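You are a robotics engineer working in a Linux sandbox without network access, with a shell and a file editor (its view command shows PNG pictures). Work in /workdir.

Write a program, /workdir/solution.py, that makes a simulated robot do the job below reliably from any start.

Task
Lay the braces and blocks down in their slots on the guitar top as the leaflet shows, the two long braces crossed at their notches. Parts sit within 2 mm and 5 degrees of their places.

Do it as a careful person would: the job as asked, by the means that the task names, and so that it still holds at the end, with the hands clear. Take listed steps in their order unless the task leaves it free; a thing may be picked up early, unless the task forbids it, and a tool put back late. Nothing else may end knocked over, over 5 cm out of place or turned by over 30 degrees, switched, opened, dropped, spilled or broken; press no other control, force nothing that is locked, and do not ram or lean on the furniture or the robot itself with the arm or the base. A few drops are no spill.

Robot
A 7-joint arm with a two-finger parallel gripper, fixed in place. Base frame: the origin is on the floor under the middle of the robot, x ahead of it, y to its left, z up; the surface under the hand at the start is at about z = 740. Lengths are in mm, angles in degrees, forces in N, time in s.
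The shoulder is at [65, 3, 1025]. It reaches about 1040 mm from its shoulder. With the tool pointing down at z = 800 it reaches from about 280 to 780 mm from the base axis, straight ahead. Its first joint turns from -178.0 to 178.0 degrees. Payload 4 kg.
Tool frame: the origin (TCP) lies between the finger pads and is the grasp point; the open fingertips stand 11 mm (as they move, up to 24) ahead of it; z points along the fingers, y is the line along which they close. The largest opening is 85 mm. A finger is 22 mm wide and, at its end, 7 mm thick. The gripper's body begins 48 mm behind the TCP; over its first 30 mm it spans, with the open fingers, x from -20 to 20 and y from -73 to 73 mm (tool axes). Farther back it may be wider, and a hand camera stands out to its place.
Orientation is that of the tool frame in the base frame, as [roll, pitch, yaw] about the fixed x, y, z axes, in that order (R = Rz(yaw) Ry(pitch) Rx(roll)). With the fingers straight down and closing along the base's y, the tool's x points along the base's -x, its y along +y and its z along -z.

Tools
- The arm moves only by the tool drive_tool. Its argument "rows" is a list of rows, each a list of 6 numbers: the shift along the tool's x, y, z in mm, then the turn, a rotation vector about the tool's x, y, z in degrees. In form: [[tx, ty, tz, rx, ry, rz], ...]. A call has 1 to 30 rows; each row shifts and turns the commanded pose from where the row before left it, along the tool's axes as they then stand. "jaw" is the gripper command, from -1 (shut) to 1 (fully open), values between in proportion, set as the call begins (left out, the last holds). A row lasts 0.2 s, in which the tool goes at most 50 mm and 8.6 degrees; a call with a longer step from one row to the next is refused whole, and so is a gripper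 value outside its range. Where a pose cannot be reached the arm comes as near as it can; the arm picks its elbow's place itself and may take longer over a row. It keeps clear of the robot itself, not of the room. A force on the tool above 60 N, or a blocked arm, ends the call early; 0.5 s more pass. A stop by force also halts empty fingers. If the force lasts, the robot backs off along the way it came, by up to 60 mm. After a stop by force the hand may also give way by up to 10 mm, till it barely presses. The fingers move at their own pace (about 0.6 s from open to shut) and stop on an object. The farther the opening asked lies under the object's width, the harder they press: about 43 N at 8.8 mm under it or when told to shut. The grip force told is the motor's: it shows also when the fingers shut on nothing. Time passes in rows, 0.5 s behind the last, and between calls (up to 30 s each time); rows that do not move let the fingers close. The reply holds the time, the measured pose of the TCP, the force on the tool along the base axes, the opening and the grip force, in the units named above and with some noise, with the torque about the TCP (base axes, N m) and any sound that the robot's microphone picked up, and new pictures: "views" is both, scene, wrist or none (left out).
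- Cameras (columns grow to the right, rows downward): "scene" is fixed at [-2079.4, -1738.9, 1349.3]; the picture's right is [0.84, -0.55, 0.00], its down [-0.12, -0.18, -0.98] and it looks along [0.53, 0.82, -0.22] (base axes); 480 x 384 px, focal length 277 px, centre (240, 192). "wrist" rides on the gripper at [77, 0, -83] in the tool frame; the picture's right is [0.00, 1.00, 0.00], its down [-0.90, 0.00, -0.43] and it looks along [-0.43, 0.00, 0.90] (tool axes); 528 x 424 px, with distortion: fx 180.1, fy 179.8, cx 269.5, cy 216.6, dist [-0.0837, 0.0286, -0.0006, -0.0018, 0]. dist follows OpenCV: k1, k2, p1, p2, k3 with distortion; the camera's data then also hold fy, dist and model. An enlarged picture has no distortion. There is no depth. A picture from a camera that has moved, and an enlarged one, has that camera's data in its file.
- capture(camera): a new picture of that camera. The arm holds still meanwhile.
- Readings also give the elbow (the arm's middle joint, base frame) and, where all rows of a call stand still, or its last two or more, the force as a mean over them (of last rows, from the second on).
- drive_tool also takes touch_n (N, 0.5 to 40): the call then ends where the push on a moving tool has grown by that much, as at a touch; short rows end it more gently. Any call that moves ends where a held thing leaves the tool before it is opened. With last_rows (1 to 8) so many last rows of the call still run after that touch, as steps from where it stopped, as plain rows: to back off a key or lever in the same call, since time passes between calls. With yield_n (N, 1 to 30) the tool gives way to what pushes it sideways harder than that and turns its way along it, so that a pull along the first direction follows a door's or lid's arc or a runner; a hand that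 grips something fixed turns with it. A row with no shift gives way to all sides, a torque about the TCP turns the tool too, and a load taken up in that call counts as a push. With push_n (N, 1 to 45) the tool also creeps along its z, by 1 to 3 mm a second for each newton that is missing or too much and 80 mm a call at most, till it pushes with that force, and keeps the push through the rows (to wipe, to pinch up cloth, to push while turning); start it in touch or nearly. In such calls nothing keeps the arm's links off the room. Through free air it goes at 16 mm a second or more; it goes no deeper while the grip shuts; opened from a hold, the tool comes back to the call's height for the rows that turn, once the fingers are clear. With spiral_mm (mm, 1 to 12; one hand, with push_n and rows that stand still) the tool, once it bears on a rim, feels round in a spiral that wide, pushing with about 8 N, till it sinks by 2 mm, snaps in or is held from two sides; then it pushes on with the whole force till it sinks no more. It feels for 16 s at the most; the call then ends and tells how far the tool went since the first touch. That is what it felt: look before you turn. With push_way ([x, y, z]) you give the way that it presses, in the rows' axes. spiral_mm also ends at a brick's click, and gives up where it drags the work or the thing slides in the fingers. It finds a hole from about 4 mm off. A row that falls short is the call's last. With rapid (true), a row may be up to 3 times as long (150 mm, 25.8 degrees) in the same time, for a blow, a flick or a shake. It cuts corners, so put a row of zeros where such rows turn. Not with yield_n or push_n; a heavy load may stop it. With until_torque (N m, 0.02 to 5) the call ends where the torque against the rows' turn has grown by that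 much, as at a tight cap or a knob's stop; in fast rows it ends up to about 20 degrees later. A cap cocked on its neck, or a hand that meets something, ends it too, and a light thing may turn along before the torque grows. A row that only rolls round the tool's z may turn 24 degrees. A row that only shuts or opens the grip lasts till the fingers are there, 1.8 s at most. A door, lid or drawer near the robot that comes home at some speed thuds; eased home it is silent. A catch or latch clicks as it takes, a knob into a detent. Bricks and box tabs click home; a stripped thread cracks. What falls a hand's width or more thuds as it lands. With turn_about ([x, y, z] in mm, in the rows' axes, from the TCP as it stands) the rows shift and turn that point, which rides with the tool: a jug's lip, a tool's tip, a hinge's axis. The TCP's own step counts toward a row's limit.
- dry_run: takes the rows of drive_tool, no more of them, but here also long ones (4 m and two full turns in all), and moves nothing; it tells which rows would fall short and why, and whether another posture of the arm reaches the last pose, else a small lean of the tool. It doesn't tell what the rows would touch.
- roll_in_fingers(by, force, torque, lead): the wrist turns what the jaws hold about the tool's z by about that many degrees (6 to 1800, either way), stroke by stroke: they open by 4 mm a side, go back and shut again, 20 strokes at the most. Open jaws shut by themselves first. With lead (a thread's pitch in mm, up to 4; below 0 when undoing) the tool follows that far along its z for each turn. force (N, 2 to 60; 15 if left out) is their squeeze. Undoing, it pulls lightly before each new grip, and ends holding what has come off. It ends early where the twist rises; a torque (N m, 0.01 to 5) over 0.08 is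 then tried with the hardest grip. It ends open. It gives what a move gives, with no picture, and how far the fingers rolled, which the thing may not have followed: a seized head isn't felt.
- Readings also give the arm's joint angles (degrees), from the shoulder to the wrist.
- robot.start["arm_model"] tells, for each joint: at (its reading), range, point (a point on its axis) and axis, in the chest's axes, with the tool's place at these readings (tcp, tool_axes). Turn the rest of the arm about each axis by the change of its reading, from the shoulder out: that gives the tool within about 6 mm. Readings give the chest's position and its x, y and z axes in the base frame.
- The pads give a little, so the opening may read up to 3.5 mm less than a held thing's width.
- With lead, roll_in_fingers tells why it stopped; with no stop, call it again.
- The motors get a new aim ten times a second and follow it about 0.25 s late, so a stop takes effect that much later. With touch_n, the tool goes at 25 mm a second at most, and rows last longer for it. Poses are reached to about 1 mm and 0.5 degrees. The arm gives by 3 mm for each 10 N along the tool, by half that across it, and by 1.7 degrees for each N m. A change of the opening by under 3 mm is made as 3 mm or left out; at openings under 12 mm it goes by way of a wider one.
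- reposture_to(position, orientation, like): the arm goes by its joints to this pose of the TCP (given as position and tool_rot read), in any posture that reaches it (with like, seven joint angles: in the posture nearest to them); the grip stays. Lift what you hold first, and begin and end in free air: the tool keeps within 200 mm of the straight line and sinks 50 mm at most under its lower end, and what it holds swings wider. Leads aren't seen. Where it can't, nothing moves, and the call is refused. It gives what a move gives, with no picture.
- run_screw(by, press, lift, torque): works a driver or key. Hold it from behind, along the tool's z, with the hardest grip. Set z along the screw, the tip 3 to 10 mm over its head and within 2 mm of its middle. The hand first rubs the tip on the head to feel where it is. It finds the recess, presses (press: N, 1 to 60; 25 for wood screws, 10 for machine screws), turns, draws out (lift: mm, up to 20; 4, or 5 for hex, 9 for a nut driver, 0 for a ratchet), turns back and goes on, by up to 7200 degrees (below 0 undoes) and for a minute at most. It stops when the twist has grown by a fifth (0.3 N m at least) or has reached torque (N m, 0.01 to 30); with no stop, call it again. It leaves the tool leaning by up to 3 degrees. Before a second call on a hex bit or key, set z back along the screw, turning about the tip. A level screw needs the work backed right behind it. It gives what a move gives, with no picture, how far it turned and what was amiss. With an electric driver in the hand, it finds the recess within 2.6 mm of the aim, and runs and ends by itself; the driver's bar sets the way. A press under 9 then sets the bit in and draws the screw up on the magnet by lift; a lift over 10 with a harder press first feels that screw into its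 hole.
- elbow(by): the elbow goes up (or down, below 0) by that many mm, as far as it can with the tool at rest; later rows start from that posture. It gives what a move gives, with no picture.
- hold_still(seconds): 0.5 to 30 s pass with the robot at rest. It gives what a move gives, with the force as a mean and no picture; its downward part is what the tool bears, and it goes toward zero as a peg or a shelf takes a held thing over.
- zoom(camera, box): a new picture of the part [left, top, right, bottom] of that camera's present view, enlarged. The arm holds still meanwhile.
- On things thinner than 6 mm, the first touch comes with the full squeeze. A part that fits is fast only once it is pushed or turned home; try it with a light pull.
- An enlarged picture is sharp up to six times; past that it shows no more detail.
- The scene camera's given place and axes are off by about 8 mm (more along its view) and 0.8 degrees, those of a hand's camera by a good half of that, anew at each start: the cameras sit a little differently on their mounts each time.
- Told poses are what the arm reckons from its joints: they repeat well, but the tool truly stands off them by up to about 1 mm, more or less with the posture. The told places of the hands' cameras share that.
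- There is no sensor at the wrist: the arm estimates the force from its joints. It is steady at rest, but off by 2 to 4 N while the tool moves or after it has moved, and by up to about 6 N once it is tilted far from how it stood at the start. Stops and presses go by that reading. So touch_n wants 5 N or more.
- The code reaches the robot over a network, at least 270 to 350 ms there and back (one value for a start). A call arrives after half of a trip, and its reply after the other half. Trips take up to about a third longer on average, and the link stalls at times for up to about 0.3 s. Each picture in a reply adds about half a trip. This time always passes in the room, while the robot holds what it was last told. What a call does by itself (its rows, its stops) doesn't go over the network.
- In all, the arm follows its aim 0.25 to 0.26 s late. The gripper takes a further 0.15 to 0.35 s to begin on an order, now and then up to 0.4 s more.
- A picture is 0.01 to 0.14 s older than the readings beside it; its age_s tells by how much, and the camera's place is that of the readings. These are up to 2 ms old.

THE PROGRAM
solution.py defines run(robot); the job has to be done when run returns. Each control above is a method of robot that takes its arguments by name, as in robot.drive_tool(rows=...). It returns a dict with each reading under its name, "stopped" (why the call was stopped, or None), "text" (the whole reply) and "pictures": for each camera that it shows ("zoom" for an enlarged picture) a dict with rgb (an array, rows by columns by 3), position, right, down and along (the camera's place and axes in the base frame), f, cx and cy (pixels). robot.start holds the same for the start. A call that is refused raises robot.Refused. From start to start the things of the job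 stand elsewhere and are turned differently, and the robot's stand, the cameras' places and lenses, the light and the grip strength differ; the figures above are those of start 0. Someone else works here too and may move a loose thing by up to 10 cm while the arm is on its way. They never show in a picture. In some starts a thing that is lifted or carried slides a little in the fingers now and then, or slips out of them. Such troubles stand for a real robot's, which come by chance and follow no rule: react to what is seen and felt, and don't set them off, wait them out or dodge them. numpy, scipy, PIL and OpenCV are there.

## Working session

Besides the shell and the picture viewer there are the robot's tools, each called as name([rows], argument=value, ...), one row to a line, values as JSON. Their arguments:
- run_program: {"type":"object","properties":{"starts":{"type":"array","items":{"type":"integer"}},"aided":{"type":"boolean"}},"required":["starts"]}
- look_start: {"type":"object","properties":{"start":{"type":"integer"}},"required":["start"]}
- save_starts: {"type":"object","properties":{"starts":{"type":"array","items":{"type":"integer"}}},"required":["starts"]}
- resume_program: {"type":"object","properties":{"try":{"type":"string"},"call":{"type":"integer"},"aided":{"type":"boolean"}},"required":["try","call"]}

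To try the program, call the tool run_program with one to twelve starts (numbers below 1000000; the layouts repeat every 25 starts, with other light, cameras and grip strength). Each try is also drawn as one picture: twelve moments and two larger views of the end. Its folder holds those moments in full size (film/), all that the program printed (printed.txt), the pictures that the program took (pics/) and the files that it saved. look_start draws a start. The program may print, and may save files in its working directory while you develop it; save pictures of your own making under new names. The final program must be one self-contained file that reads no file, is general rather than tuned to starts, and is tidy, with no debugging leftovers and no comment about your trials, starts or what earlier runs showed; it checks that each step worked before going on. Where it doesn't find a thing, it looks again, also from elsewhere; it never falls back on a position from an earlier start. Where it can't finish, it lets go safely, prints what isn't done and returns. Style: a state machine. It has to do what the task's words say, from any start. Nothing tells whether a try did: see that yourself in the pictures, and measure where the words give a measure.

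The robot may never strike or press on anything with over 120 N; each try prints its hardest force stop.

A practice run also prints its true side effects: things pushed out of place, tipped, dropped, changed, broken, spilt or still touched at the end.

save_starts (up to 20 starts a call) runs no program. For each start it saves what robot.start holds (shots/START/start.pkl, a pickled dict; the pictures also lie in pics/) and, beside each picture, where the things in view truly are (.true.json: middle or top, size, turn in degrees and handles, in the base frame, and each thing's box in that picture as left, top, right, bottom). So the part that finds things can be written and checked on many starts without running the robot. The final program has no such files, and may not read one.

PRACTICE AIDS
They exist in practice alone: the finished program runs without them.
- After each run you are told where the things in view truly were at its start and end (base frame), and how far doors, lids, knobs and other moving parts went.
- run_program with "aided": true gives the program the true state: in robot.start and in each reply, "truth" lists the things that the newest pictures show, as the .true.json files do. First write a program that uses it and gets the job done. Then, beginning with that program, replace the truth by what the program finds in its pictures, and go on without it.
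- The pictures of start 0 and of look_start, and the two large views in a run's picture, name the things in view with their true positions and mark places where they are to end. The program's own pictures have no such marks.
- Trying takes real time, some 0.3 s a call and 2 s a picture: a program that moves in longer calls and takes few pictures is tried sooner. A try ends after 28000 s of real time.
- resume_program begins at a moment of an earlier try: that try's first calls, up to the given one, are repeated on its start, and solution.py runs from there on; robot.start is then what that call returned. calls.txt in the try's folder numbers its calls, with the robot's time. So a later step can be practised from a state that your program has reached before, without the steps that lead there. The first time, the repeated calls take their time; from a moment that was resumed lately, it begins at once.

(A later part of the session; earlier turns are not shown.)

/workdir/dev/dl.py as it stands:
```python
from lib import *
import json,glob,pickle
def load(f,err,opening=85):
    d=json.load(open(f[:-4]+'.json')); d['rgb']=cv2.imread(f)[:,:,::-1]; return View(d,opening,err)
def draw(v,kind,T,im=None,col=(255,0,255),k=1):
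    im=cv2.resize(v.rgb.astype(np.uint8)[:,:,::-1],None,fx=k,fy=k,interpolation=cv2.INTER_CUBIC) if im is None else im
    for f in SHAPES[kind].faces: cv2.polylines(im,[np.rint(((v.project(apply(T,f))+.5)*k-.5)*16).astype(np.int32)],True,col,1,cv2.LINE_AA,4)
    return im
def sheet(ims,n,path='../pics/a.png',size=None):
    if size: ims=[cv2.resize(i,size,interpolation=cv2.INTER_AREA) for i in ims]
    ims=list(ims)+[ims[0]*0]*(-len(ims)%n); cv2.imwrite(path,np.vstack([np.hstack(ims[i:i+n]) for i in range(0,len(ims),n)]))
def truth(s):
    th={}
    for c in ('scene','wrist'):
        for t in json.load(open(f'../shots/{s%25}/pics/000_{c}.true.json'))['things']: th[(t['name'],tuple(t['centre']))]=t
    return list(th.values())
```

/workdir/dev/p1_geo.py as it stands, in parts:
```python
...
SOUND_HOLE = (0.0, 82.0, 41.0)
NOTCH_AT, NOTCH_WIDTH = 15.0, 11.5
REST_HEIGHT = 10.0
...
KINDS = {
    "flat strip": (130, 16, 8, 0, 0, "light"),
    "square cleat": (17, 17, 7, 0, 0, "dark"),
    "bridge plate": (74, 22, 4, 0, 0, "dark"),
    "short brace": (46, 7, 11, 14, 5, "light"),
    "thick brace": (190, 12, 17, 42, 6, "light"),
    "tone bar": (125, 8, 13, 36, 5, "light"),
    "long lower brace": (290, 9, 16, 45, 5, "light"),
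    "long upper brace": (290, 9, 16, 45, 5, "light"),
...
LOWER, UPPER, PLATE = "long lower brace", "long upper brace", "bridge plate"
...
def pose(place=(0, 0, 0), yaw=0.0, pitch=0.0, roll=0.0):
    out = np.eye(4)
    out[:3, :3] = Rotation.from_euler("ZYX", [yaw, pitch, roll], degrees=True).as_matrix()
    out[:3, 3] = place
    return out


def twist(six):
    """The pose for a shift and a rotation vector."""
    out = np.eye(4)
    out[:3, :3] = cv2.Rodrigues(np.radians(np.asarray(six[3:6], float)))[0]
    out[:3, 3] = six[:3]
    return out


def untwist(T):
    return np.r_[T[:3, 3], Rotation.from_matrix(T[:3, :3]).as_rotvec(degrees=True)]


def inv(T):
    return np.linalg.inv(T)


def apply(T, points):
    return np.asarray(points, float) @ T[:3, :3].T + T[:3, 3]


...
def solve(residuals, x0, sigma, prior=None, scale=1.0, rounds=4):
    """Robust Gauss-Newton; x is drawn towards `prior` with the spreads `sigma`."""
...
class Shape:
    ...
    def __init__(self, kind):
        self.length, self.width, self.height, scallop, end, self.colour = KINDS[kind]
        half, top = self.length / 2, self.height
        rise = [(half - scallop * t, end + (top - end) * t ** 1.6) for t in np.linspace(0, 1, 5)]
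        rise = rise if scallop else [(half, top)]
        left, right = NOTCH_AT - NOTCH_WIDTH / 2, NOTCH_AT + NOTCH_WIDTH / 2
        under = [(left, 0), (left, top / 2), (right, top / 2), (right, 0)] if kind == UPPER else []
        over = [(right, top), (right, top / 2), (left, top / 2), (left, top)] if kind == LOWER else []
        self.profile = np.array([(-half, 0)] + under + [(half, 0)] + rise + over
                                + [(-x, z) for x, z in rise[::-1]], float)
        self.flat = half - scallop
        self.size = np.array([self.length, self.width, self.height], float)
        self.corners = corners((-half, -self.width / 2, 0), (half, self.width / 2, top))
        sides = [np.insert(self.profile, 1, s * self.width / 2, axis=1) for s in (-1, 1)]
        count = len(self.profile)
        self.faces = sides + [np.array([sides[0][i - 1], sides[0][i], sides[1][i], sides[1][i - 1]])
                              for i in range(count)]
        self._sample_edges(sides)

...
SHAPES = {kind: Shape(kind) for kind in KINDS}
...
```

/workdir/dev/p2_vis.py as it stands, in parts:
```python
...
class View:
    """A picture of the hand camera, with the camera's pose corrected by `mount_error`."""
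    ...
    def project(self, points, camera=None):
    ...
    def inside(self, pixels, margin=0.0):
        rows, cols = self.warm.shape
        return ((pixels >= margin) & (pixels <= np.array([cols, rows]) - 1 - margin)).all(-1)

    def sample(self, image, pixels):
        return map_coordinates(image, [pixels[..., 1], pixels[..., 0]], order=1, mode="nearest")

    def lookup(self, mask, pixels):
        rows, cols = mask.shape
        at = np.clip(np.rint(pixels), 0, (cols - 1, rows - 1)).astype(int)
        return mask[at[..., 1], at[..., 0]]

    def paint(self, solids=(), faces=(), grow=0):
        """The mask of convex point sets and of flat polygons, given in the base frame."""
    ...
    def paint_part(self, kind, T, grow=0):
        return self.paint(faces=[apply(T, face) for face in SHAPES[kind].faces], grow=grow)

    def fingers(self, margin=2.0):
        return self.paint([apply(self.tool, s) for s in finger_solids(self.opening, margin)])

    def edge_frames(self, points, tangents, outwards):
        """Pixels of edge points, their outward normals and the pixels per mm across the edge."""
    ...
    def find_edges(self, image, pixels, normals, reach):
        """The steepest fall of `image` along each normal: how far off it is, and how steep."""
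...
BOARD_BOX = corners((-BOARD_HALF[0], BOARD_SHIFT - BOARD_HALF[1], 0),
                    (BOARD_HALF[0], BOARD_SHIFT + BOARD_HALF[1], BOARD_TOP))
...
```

View /workdir/pics/a.png

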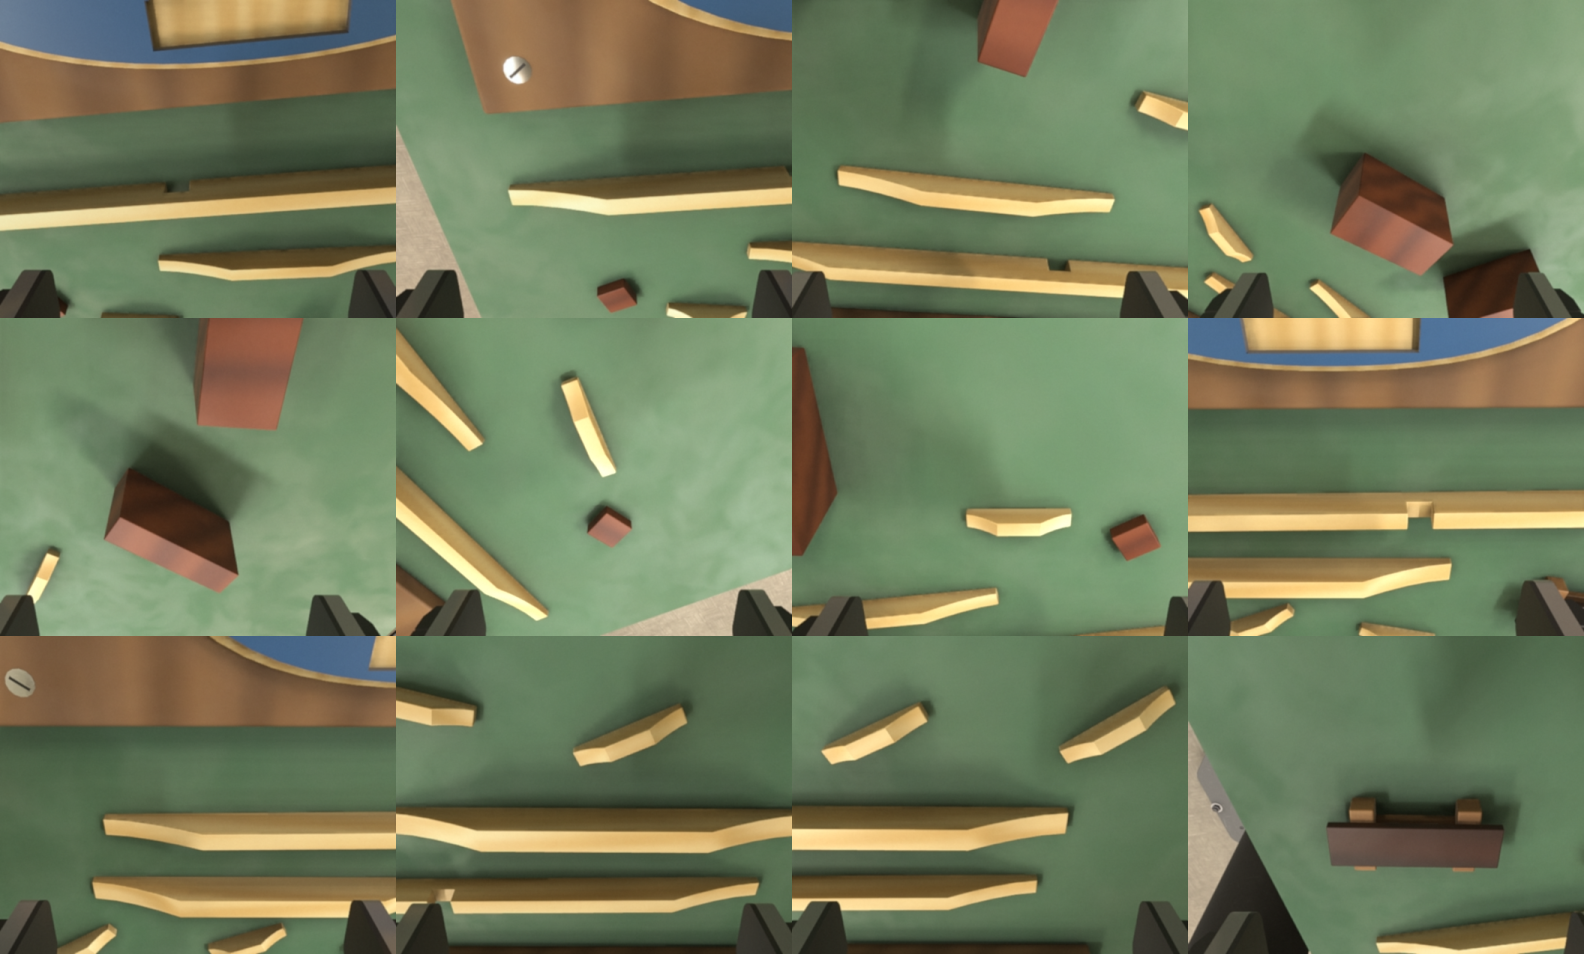

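```bash
cd /workdir/dev; cat > p2b_fit.py <<'EOF'
# ------------------------------------------------------------------ a part in a picture
ON_BENCH = (8, 8, 1e-3, 1e-3, 1e-3, 8)


def outline(view, kind, T, hidden):
    """The part's silhouette, where the view shows it: part points, pixels, normals, scale."""
    shape = SHAPES[kind]
    sight = apply(inv(T), view.eye) - shape.points
    rim = ((sight * shape.first).sum(1) > 0) != ((sight * shape.second).sum(1) > 0)
    points, turn = shape.points[rim], T[:3, :3].T
    pixels, normals, zoom = view.edge_frames(apply(T, points), shape.tangents[rim] @ turn,
                                             (shape.first + shape.second)[rim] @ turn)
    keep = view.inside(pixels, 5) & ~view.lookup(view.paint_part(kind, T), pixels + 3 * normals)
    keep &= ~view.lookup(hidden, pixels + 2 * normals) & ~view.lookup(hidden, pixels - normals)
    return points[keep], pixels[keep], normals[keep], zoom[keep]


def fit_part(sights, kind, T, sigma=ON_BENCH, reaches=(4, 2.5, 1.5, 1)):
    """Pull the part's silhouette onto the edges of wood.  `sights` holds (view, hidden) pairs.

    Gives the pose, and the share of the silhouette that has an edge on it."""
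    x, share = np.zeros(6), 0.0
    for reach in reaches:
        marks, total = [], 0
        for view, hidden in sights:
            points, pixels, normals, zoom = outline(view, kind, T @ twist(x), hidden)
            total += len(points)
            if len(points):
                offset, steep = view.find_edges(view.warm, pixels, normals, np.maximum(reach * zoom, 2.0))
                good = steep > max(1.5, 0.2 * np.median(steep))
                pixels = pixels + normals * offset[:, None]
                marks.append((view, points[good], pixels[good], normals[good], zoom[good]))

        def residuals(y):
            at = T @ twist(y)
            return np.concatenate([((view.project(apply(at, points)) - pixels) * normals).sum(1)
                                   / np.maximum(1.0, 0.25 * zoom) for view, points, pixels, normals, zoom in marks])

        if sum(len(m[1]) for m in marks) < 8:
            return T, 0.0
        x = solve(residuals, x, sigma, scale=0.7 * reach, rounds=3)
        share = float((np.abs(residuals(x)) < 1.6).sum() / total)
    return T @ twist(x), share


EOF
cat p1_geo.py p2_vis.py p2b_fit.py p3_arm.py > lib.py
cat > t7.py <<'EOF'
from dl import *
import lib
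err=np.array([0.876,-2.853,-7.238,-0.217,0.069,0.026])
fs=sorted(glob.glob('../runs/009_start17/pics/*zoom.png'))
vs=[load(f,err) for f in fs[13:]]
TH=[(t['name'],pose((*t['centre'][:2],t['foot_top_z'][0]),t['yaw'])) for t in truth(17) if t['name'] in KINDS]
board=pose((452.2,31.5,740),0)
def hid(v,i):
    m=v.fingers(3)|v.paint([apply(board,BOARD_BOX)])
    for j,(k,T) in enumerate(TH):
        if j!=i and v.inside(v.project(T[:3,3]),-300): m|=v.paint_part(k,T,3)
    return m
ims=[]
for i,(k,T) in enumerate(TH):
    use=[v for v in vs if v.inside(v.project(apply(T,SHAPES[k].points)),5).mean()>.3]
    if not use: continue
    S=[(v,hid(v,i)) for v in use]; T2,sh=fit_part(S,k,T); print(k,len(use),np.round(untwist(inv(T)@T2)[[0,1,5]],2),round(sh,2))
    # side profile
    if KINDS[k][3] and k not in [a for a,_ in ims]:
        L,W,H=SHAPES[k].size; row=[]
        for v in use:
            e=apply(inv(T2),v.eye)
            if abs(e[1])<0.45*e[2] or abs(e[0])>L/2: continue
            ys=-np.sign(e[1])*W/2; X,Z=np.meshgrid(np.arange(-L/2,L/2,.1),np.arange(H+3,1,-.05))
            q=v.project(apply(T2,np.stack([X,X*0+ys,Z],-1))); w=v.sample(v.warm,q); g=gaussian_filter1d(w,8,order=1,axis=0)
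            z=Z[g.argmax(0),0]; ok=v.inside(q[len(q)//2],5)&~v.lookup(hid(v,i),q[40]); row+=list(zip(L/2-abs(X[0,ok]),z[ok],X[0,ok]))
        row=np.array(row)
        if len(row):
            from scipy.optimize import least_squares
            m=(row[:,0]>1.5)&(row[:,0]<70)
            f=lambda p:p[1]+(p[3]-p[1])*np.clip(row[m,0]/p[0],0,1)**p[2]-row[m,1]
            r=least_squares(f,[KINDS[k][3],5,1.6,H],loss='soft_l1',f_scale=.2); print('    scallop,end,exp,H',r.x.round(2),np.median(abs(r.fun)).round(2))
    if k in(LOWER,UPPER):
        for v in use:
            e=apply(inv(T2),v.eye); X=np.arange(-30,30,.05)
            P=np.c_[X,X*0,X*0+16] if k==LOWER else np.c_[X,X*0+np.sign(e[1])*4.5,X*0+2]
            if k==LOWER: P[:,1]=-np.sign(e[1])*3.5
            q=v.project(apply(T2,P))
            if v.inside(q).all(): g=gaussian_filter1d(v.sample(v.warm,q),6,order=1); print('    notch',X[g.argmin()].round(2),X[g.argmax()].round(2))
EOF
python3 t7.py
```

```text
long lower brace 4 [-1.04  0.03 -0.56] 0.9
    scallop,end,exp,H [44.82  4.67  1.51 16.03] 0.07
    notch -19.95 -9.05
    notch -14.6 -8.95
long upper brace 4 [-0.46 -0.11 -0.25] 0.9
    scallop,end,exp,H [44.74  4.8   1.51 15.9 ] 0.15
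    notch -20.35 -9.6
    notch -20.35 -9.75
thick brace 4 [-0.95 -0.48 -0.21] 0.67
    scallop,end,exp,H [44.66  4.76  1.55 16.96] 0.19
tone bar 5 [ 0.71  0.85 -0.13] 0.99
    scallop,end,exp,H [37.65  4.73  1.54 13.12] 0.08
short brace 5 [-0.9   0.14  0.4 ] 0.98
    scallop,end,exp,H [13.98  4.61  1.44 10.82] 0.12
short brace 1 [-0.12 -0.39  0.36] 1.0
short brace 1 [-1.04 -1.15 -0.25] 1.0
short brace 4 [-0.19 -0.18  0.12] 1.0
    scallop,end,exp,H [13.86  4.73  1.46 11.07] 0.03
short brace 2 [-0.96  0.06 -0.3 ] 1.0
    scallop,end,exp,H [13.73  4.57  1.54 10.92] 0.03
neck block 2 [0.56 0.41 0.6 ] 0.91
tail block 4 [ 0.93 -0.85 -0.29] 0.91
bridge plate 2 [-0.5  -0.18 -0.59] 0.62
square cleat 5 [-0.06 -0.25 -0.83] 0.94
```

```bash
cd /workdir/dev; python3 - <<'EOF'
import re
s=open('p1_geo.py').read()
s=s.replace('(46, 7, 11, 14, 5,','(46, 7, 11, 13.8, 4.7,').replace('(190, 12, 17, 42, 6,','(190, 12, 17, 45, 4.7,').replace('(125, 8, 13, 36, 5,','(125, 8, 13, 37.5, 4.7,').replace('16, 45, 5,','16, 45, 4.7,').replace('t ** 1.6','t ** 1.5').replace('15.0, 11.5','15.0, 10.8')
open('p1_geo.py','w').write(s)
EOF
cat p1_geo.py p2_vis.py p2b_fit.py p3_arm.py > lib.py; cat > t8.py <<'EOF'
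from dl import *
ims=[]
for s in (19,11,0):
    D=pickle.load(open(f'../runs/009_start{s}/d.pkl','rb'))
    for i in (0,1,2,5):
        v=View(D['survey'][i],85,D['err']); im=v.rgb.astype(np.uint8)[:,:,::-1].copy()
        for m in (v.fingers(2),v.paint([apply(D['board'],BOARD_BOX)])): cv2.drawContours(im,cv2.findContours(m.astype(np.uint8),cv2.RETR_LIST,1)[0],-1,(255,0,255),1)
        ims.append(im)
sheet(ims,4,size=(396,318))
EOF
python3 t8.py
```

```text
(no output)
```

View /workdir/pics/a.png

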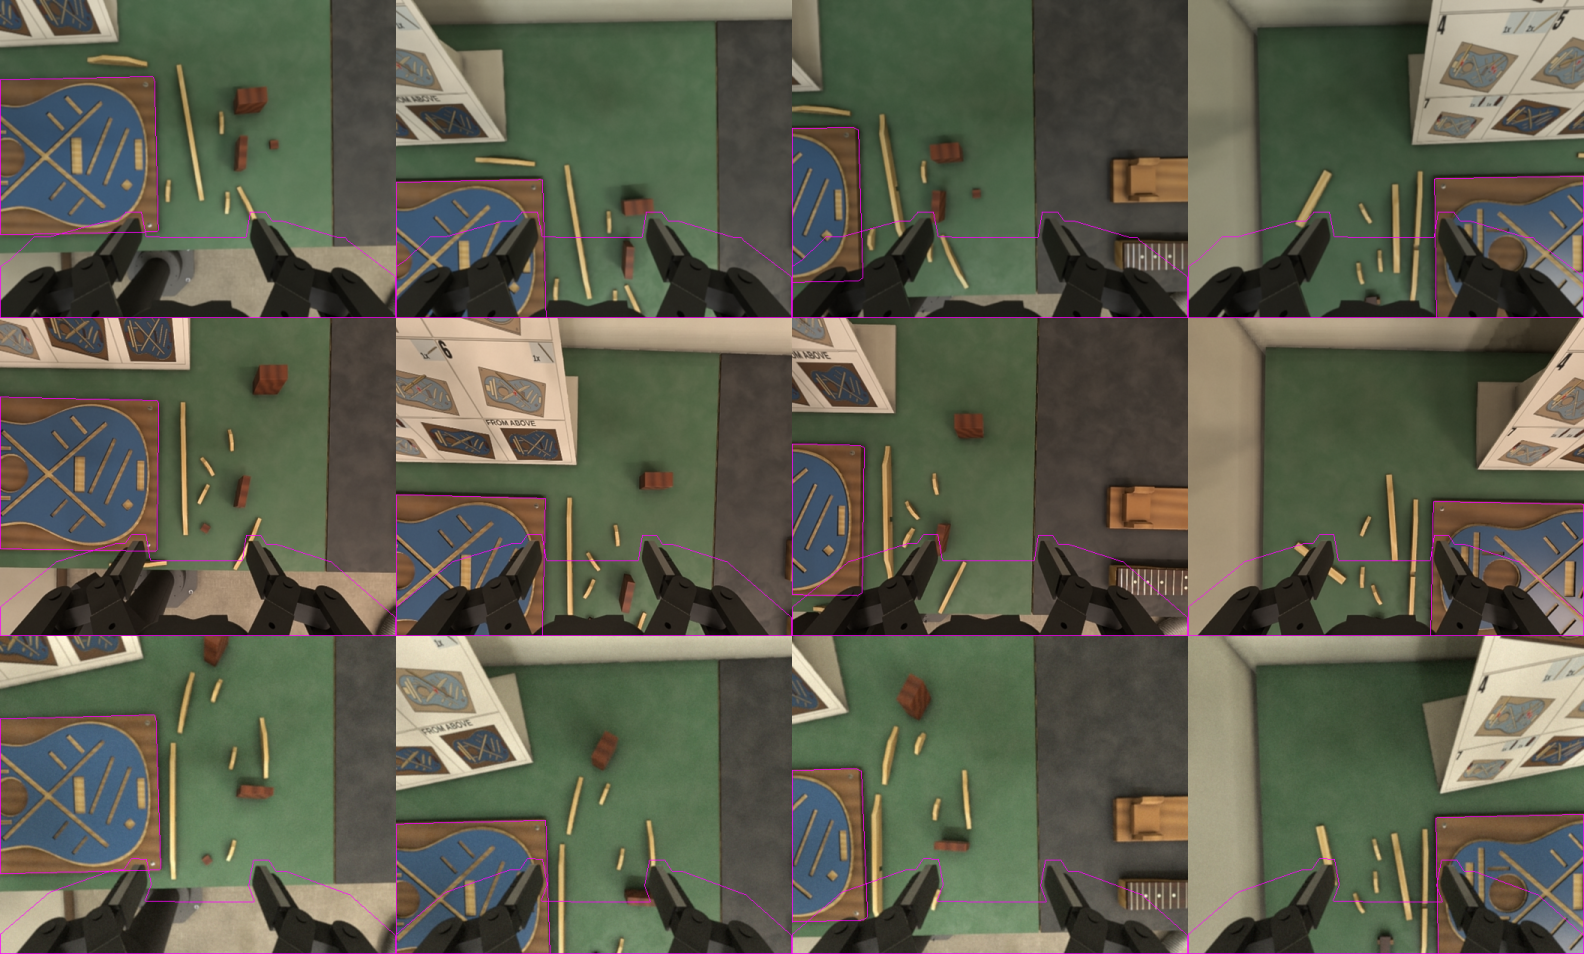

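```bash
cd /workdir/dev; ls -la; cat p1_geo.py
```

```text
total 132
drwxr-xr-x 2 agent agent  4096 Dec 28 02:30 .
drwxr-xr-x 7 agent agent  4096 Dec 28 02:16 ..
-rw-r--r-- 1 agent agent  2039 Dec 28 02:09 base.py
-rw-r--r-- 1 agent agent   956 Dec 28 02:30 dl.py
-rw-r--r-- 1 agent agent  1256 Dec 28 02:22 g17.npy
-rw-r--r-- 1 agent agent 29537 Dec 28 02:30 lib.py
-rw-r--r-- 1 agent agent  9039 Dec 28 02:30 p1_geo.py
-rw-r--r-- 1 agent agent 12222 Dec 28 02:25 p2_vis.py
-rw-r--r-- 1 agent agent  2262 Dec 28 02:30 p2b_fit.py
-rw-r--r-- 1 agent agent  6014 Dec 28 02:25 p3_arm.py
-rw-r--r-- 1 agent agent   268 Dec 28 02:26 side.txt
-rw-r--r-- 1 agent agent   656 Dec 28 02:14 t1.py
-rw-r--r-- 1 agent agent  3434 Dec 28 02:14 t2.py
-rw-r--r-- 1 agent agent  3540 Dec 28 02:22 t3.py
-rw-r--r-- 1 agent agent  1332 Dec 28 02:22 t4.py
-rw-r--r-- 1 agent agent   647 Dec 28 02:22 t5.py
-rw-r--r-- 1 agent agent   252 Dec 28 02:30 t6.py
-rw-r--r-- 1 agent agent  2182 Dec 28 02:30 t7.py
-rw-r--r-- 1 agent agent   432 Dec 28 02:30 t8.py
-rw-r--r-- 1 agent agent  1380 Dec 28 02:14 v0.py
-rw-r--r-- 1 agent agent  2557 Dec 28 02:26 x_survey.py
"""Lay the braces and blocks into the template on the guitar top, in the leaflet's order.

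The hand camera is calibrated on the template.  Each part is then found on the bench, gripped,
measured in the fingers, lined up over its slot, felt home, let go and looked at again.
Lengths are in mm, angles in degrees, poses are 4 x 4 matrices in the base frame.
"""
import itertools

import cv2
import numpy as np
from scipy.ndimage import gaussian_filter1d, map_coordinates
from scipy.spatial.transform import Rotation

# ------------------------------------------------------------------ the kit
# Board frame: origin on the bench under the mat's middle, x away from the robot, y to the neck.
BENCH_Z = 740.0
BOARD_HALF, BOARD_SHIFT, BOARD_TOP = (160.0, 223.0), 2.5, 12.0
MAT_TOP, SLOT_FLOOR, SLOT_PLAY = 18.4, 15.4, 0.8
MAT_OUTLINE = [(-202.5, 0), (-200, 36), (-190, 75), (-170, 107), (-150, 123), (-120, 136),
               (-90, 140), (-60, 138), (-30, 130), (0, 117), (30, 104), (55, 100), (80, 102),
               (110, 106), (135, 108), (160, 102), (180, 87), (195, 66), (203, 42), (206, 0)]
SOUND_HOLE = (0.0, 82.0, 41.0)
NOTCH_AT, NOTCH_WIDTH = 15.0, 10.8
REST_HEIGHT = 10.0
LEAFLET_SIZE = (193.0, 420.0, 265.0)

# kind: length, width, height, length and end height of the scallops, colour
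KINDS = {
    "flat strip": (130, 16, 8, 0, 0, "light"),
    "square cleat": (17, 17, 7, 0, 0, "dark"),
    "bridge plate": (74, 22, 4, 0, 0, "dark"),
    "short brace": (46, 7, 11, 13.8, 4.7, "light"),
    "thick brace": (190, 12, 17, 45, 4.7, "light"),
    "tone bar": (125, 8, 13, 37.5, 4.7, "light"),
    "long lower brace": (290, 9, 16, 45, 4.7, "light"),
    "long upper brace": (290, 9, 16, 45, 4.7, "light"),
    "tail block": (62, 15, 40, 0, 0, "dark"),
    "neck block": (55, 28, 40, 0, 0, "dark"),
}
LOWER, UPPER, PLATE = "long lower brace", "long upper brace", "bridge plate"

# The slots in the leaflet's order: kind, x, y, heading (for a long brace, towards its notch).
SLOTS = [
    ("flat strip", 0.0, 162.0, 0), ("square cleat", -62.1, -162.8, 45), (PLATE, 0.0, -61.6, 0),
    ("short brace", -52.0, 103.3, 90), ("short brace", 52.0, 103.3, 90),
    ("short brace", -71.0, -20.6, -42), ("short brace", 71.0, -20.6, 42),
    ("short brace", -103.1, -58.6, -42), ("short brace", 103.1, -58.6, 42),
    ("thick brace", 0.0, 138.1, 0), ("tone bar", 18.0, -108.7, -24), ("tone bar", -4.0, -142.7, -24),
    (LOWER, 10.1, -7.9, 132), (UPPER, -10.1, -7.9, 48),
    ("tail block", 0.0, -188.7, 0), ("neck block", 0.0, 189.7, 0),
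]

# ------------------------------------------------------------------ the robot
UPPER_ARM, FOREARM, HAND_LENGTH = 421.0, 314.4, 309.5
CAMERA_PLACE, CAMERA_TILT = (76.7, 0.0, -83.5), 25.5
FINGER_HALF, FINGER_THICK = 11.0, 7.5
PICTURE_SIZE = (528, 424)


# ------------------------------------------------------------------ poses
def pose(place=(0, 0, 0), yaw=0.0, pitch=0.0, roll=0.0):
    out = np.eye(4)
    out[:3, :3] = Rotation.from_euler("ZYX", [yaw, pitch, roll], degrees=True).as_matrix()
    out[:3, 3] = place
    return out


def twist(six):
    """The pose for a shift and a rotation vector."""
    out = np.eye(4)
    out[:3, :3] = cv2.Rodrigues(np.radians(np.asarray(six[3:6], float)))[0]
    out[:3, 3] = six[:3]
    return out


def untwist(T):
    return np.r_[T[:3, 3], Rotation.from_matrix(T[:3, :3]).as_rotvec(degrees=True)]


def inv(T):
    return np.linalg.inv(T)


def apply(T, points):
    return np.asarray(points, float) @ T[:3, :3].T + T[:3, 3]


def heading(T):
    return float(np.degrees(np.arctan2(T[1, 0], T[0, 0])))


def wrap(angle, period=360.0):
    return (angle + period / 2) % period - period / 2


def shifted(T, by):
    out = T.copy()
    out[:3, 3] += by
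    return out


def raised(T, by):
    return shifted(T, (0, 0, by))


def moved(T, six):
    """T shifted along, and turned about its own origin in, the base axes."""
    out = shifted(T, six[:3])
    out[:3, :3] = twist(six)[:3, :3] @ T[:3, :3]
    return out


FLIP = np.diag([1.0, -1.0, -1.0, 1.0])
MOUNT = pose(CAMERA_PLACE, pitch=-CAMERA_TILT) @ pose(yaw=90)


def hand(place, yaw, lean=0.0, roll=0.0):
    """Fingers down, the camera on the side `yaw`; they lean towards that side by `lean`."""
    return pose(place, yaw, -lean, roll) @ FLIP


def hand_angles(T):
    yaw, pitch, roll = Rotation.from_matrix((T @ FLIP)[:3, :3]).as_euler("ZYX", degrees=True)
    return yaw, -pitch, roll


def aimed(target, yaw, lean, distance):
    """The hand's pose that has `target` on the camera's axis at that distance."""
    T = hand((0, 0, 0), yaw, lean)
    return shifted(T, np.asarray(target, float) - apply(T @ MOUNT, (0, 0, distance)))


def tip_length(opening):
    return float(np.interp(opening, [0, 13, 26, 43, 65, 85], [24.0, 24.1, 23.7, 22.0, 17.8, 10.9]))


def solve(residuals, x0, sigma, prior=None, scale=1.0, rounds=4):
    """Robust Gauss-Newton; x is drawn towards `prior` with the spreads `sigma`."""
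    x, sigma = np.array(x0, float), np.asarray(sigma, float)
    prior = np.zeros_like(x) if prior is None else prior
    for _ in range(rounds):
        r = residuals(x)
        J = np.stack([(residuals(x + d) - r) / 0.01 for d in 0.01 * np.eye(len(x))], 1)
        w = 1 / (1 + (r / scale) ** 2) / scale ** 2
        x -= np.linalg.solve(J.T @ (J * w[:, None]) + np.diag(sigma ** -2.0),
                             J.T @ (w * r) + (x - prior) / sigma ** 2)
    return x


# ------------------------------------------------------------------ solids
def corners(low, high):
    return np.array(list(itertools.product(*zip(low, high))), float)


class Shape:
    """A profile in x and z, drawn out along y.  The origin is the middle of its foot."""

    def __init__(self, kind):
        self.length, self.width, self.height, scallop, end, self.colour = KINDS[kind]
        half, top = self.length / 2, self.height
        rise = [(half - scallop * t, end + (top - end) * t ** 1.5) for t in np.linspace(0, 1, 5)]
        rise = rise if scallop else [(half, top)]
        left, right = NOTCH_AT - NOTCH_WIDTH / 2, NOTCH_AT + NOTCH_WIDTH / 2
        under = [(left, 0), (left, top / 2), (right, top / 2), (right, 0)] if kind == UPPER else []
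        over = [(right, top), (right, top / 2), (left, top / 2), (left, top)] if kind == LOWER else []
        self.profile = np.array([(-half, 0)] + under + [(half, 0)] + rise + over
                                + [(-x, z) for x, z in rise[::-1]], float)
        self.flat = half - scallop
        self.size = np.array([self.length, self.width, self.height], float)
        self.corners = corners((-half, -self.width / 2, 0), (half, self.width / 2, top))
        sides = [np.insert(self.profile, 1, s * self.width / 2, axis=1) for s in (-1, 1)]
        count = len(self.profile)
        self.faces = sides + [np.array([sides[0][i - 1], sides[0][i], sides[1][i], sides[1][i - 1]])
                              for i in range(count)]
        self._sample_edges(sides)

    def _sample_edges(self, sides):
        """Points on the convex edges, each with its direction and its two faces' normals."""
        steps = np.roll(sides[0], -1, 0) - sides[0]
        normals = np.cross((0, -1, 0), steps) * -1
        normals /= np.linalg.norm(normals, axis=1)[:, None]
        edges = []
        for i, normal in enumerate(normals):
            for side, sign in zip(sides, (-1, 1)):
                edges.append((side[i], side[i] + steps[i], normal, (0, sign, 0)))
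            if normals[i - 1] @ steps[i] < -0.2 * np.linalg.norm(steps[i]):
                edges.append((sides[0][i], sides[1][i], normals[i - 1], normal))
        rows = []
        for a, b, first, second in edges:
            length = np.linalg.norm(b - a)
            count = int(np.ceil(length / (1.0 if length < 30 else 2.5)))
            rows += [np.r_[a + (b - a) * t / length, (b - a) / length, first, second]
                     for t in (np.arange(count) + 0.5) * length / count if 0.7 < t < length - 0.7]
        self.points, self.tangents, self.first, self.second = np.split(np.array(rows), 4, axis=1)


SHAPES = {kind: Shape(kind) for kind in KINDS}
REST_BARS = [corners((x - 5, -17, 0), (x + 5, 17, REST_HEIGHT)) for x in (-22.5, 22.5)]
REST_BARS.append(corners((-22, -10, 0), (22, 10, 4)))


def finger_solids(opening, margin=0.0):
    """The gripper as convex point sets in the tool frame."""
    tip, gap, m = tip_length(opening), opening / 2, margin
    solids = [corners((-40 - m, -45 - m, -130), (40 + m, 45 + m, -50 + m))]
    for s in (-1, 1):
        solids.append(corners((-FINGER_HALF - m, s * (gap - m), tip - 40),
                              (FINGER_HALF + m, s * (gap + FINGER_THICK + m), tip + m)))
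        solids.append(np.vstack([
            corners((-14 - m, s * (gap + 3 - m), tip - 24), (14 + m, s * (gap + 12 + m), tip - 16 + m)),
            corners((-20 - m, s * (gap + 1 - m), tip - 50), (20 + m, s * (gap + 30 + m), tip - 38)),
            corners((-20 - m, s * 5, -85), (20 + m, s * (max(gap + 32, 58) + m), -70))]))
    return solids
```

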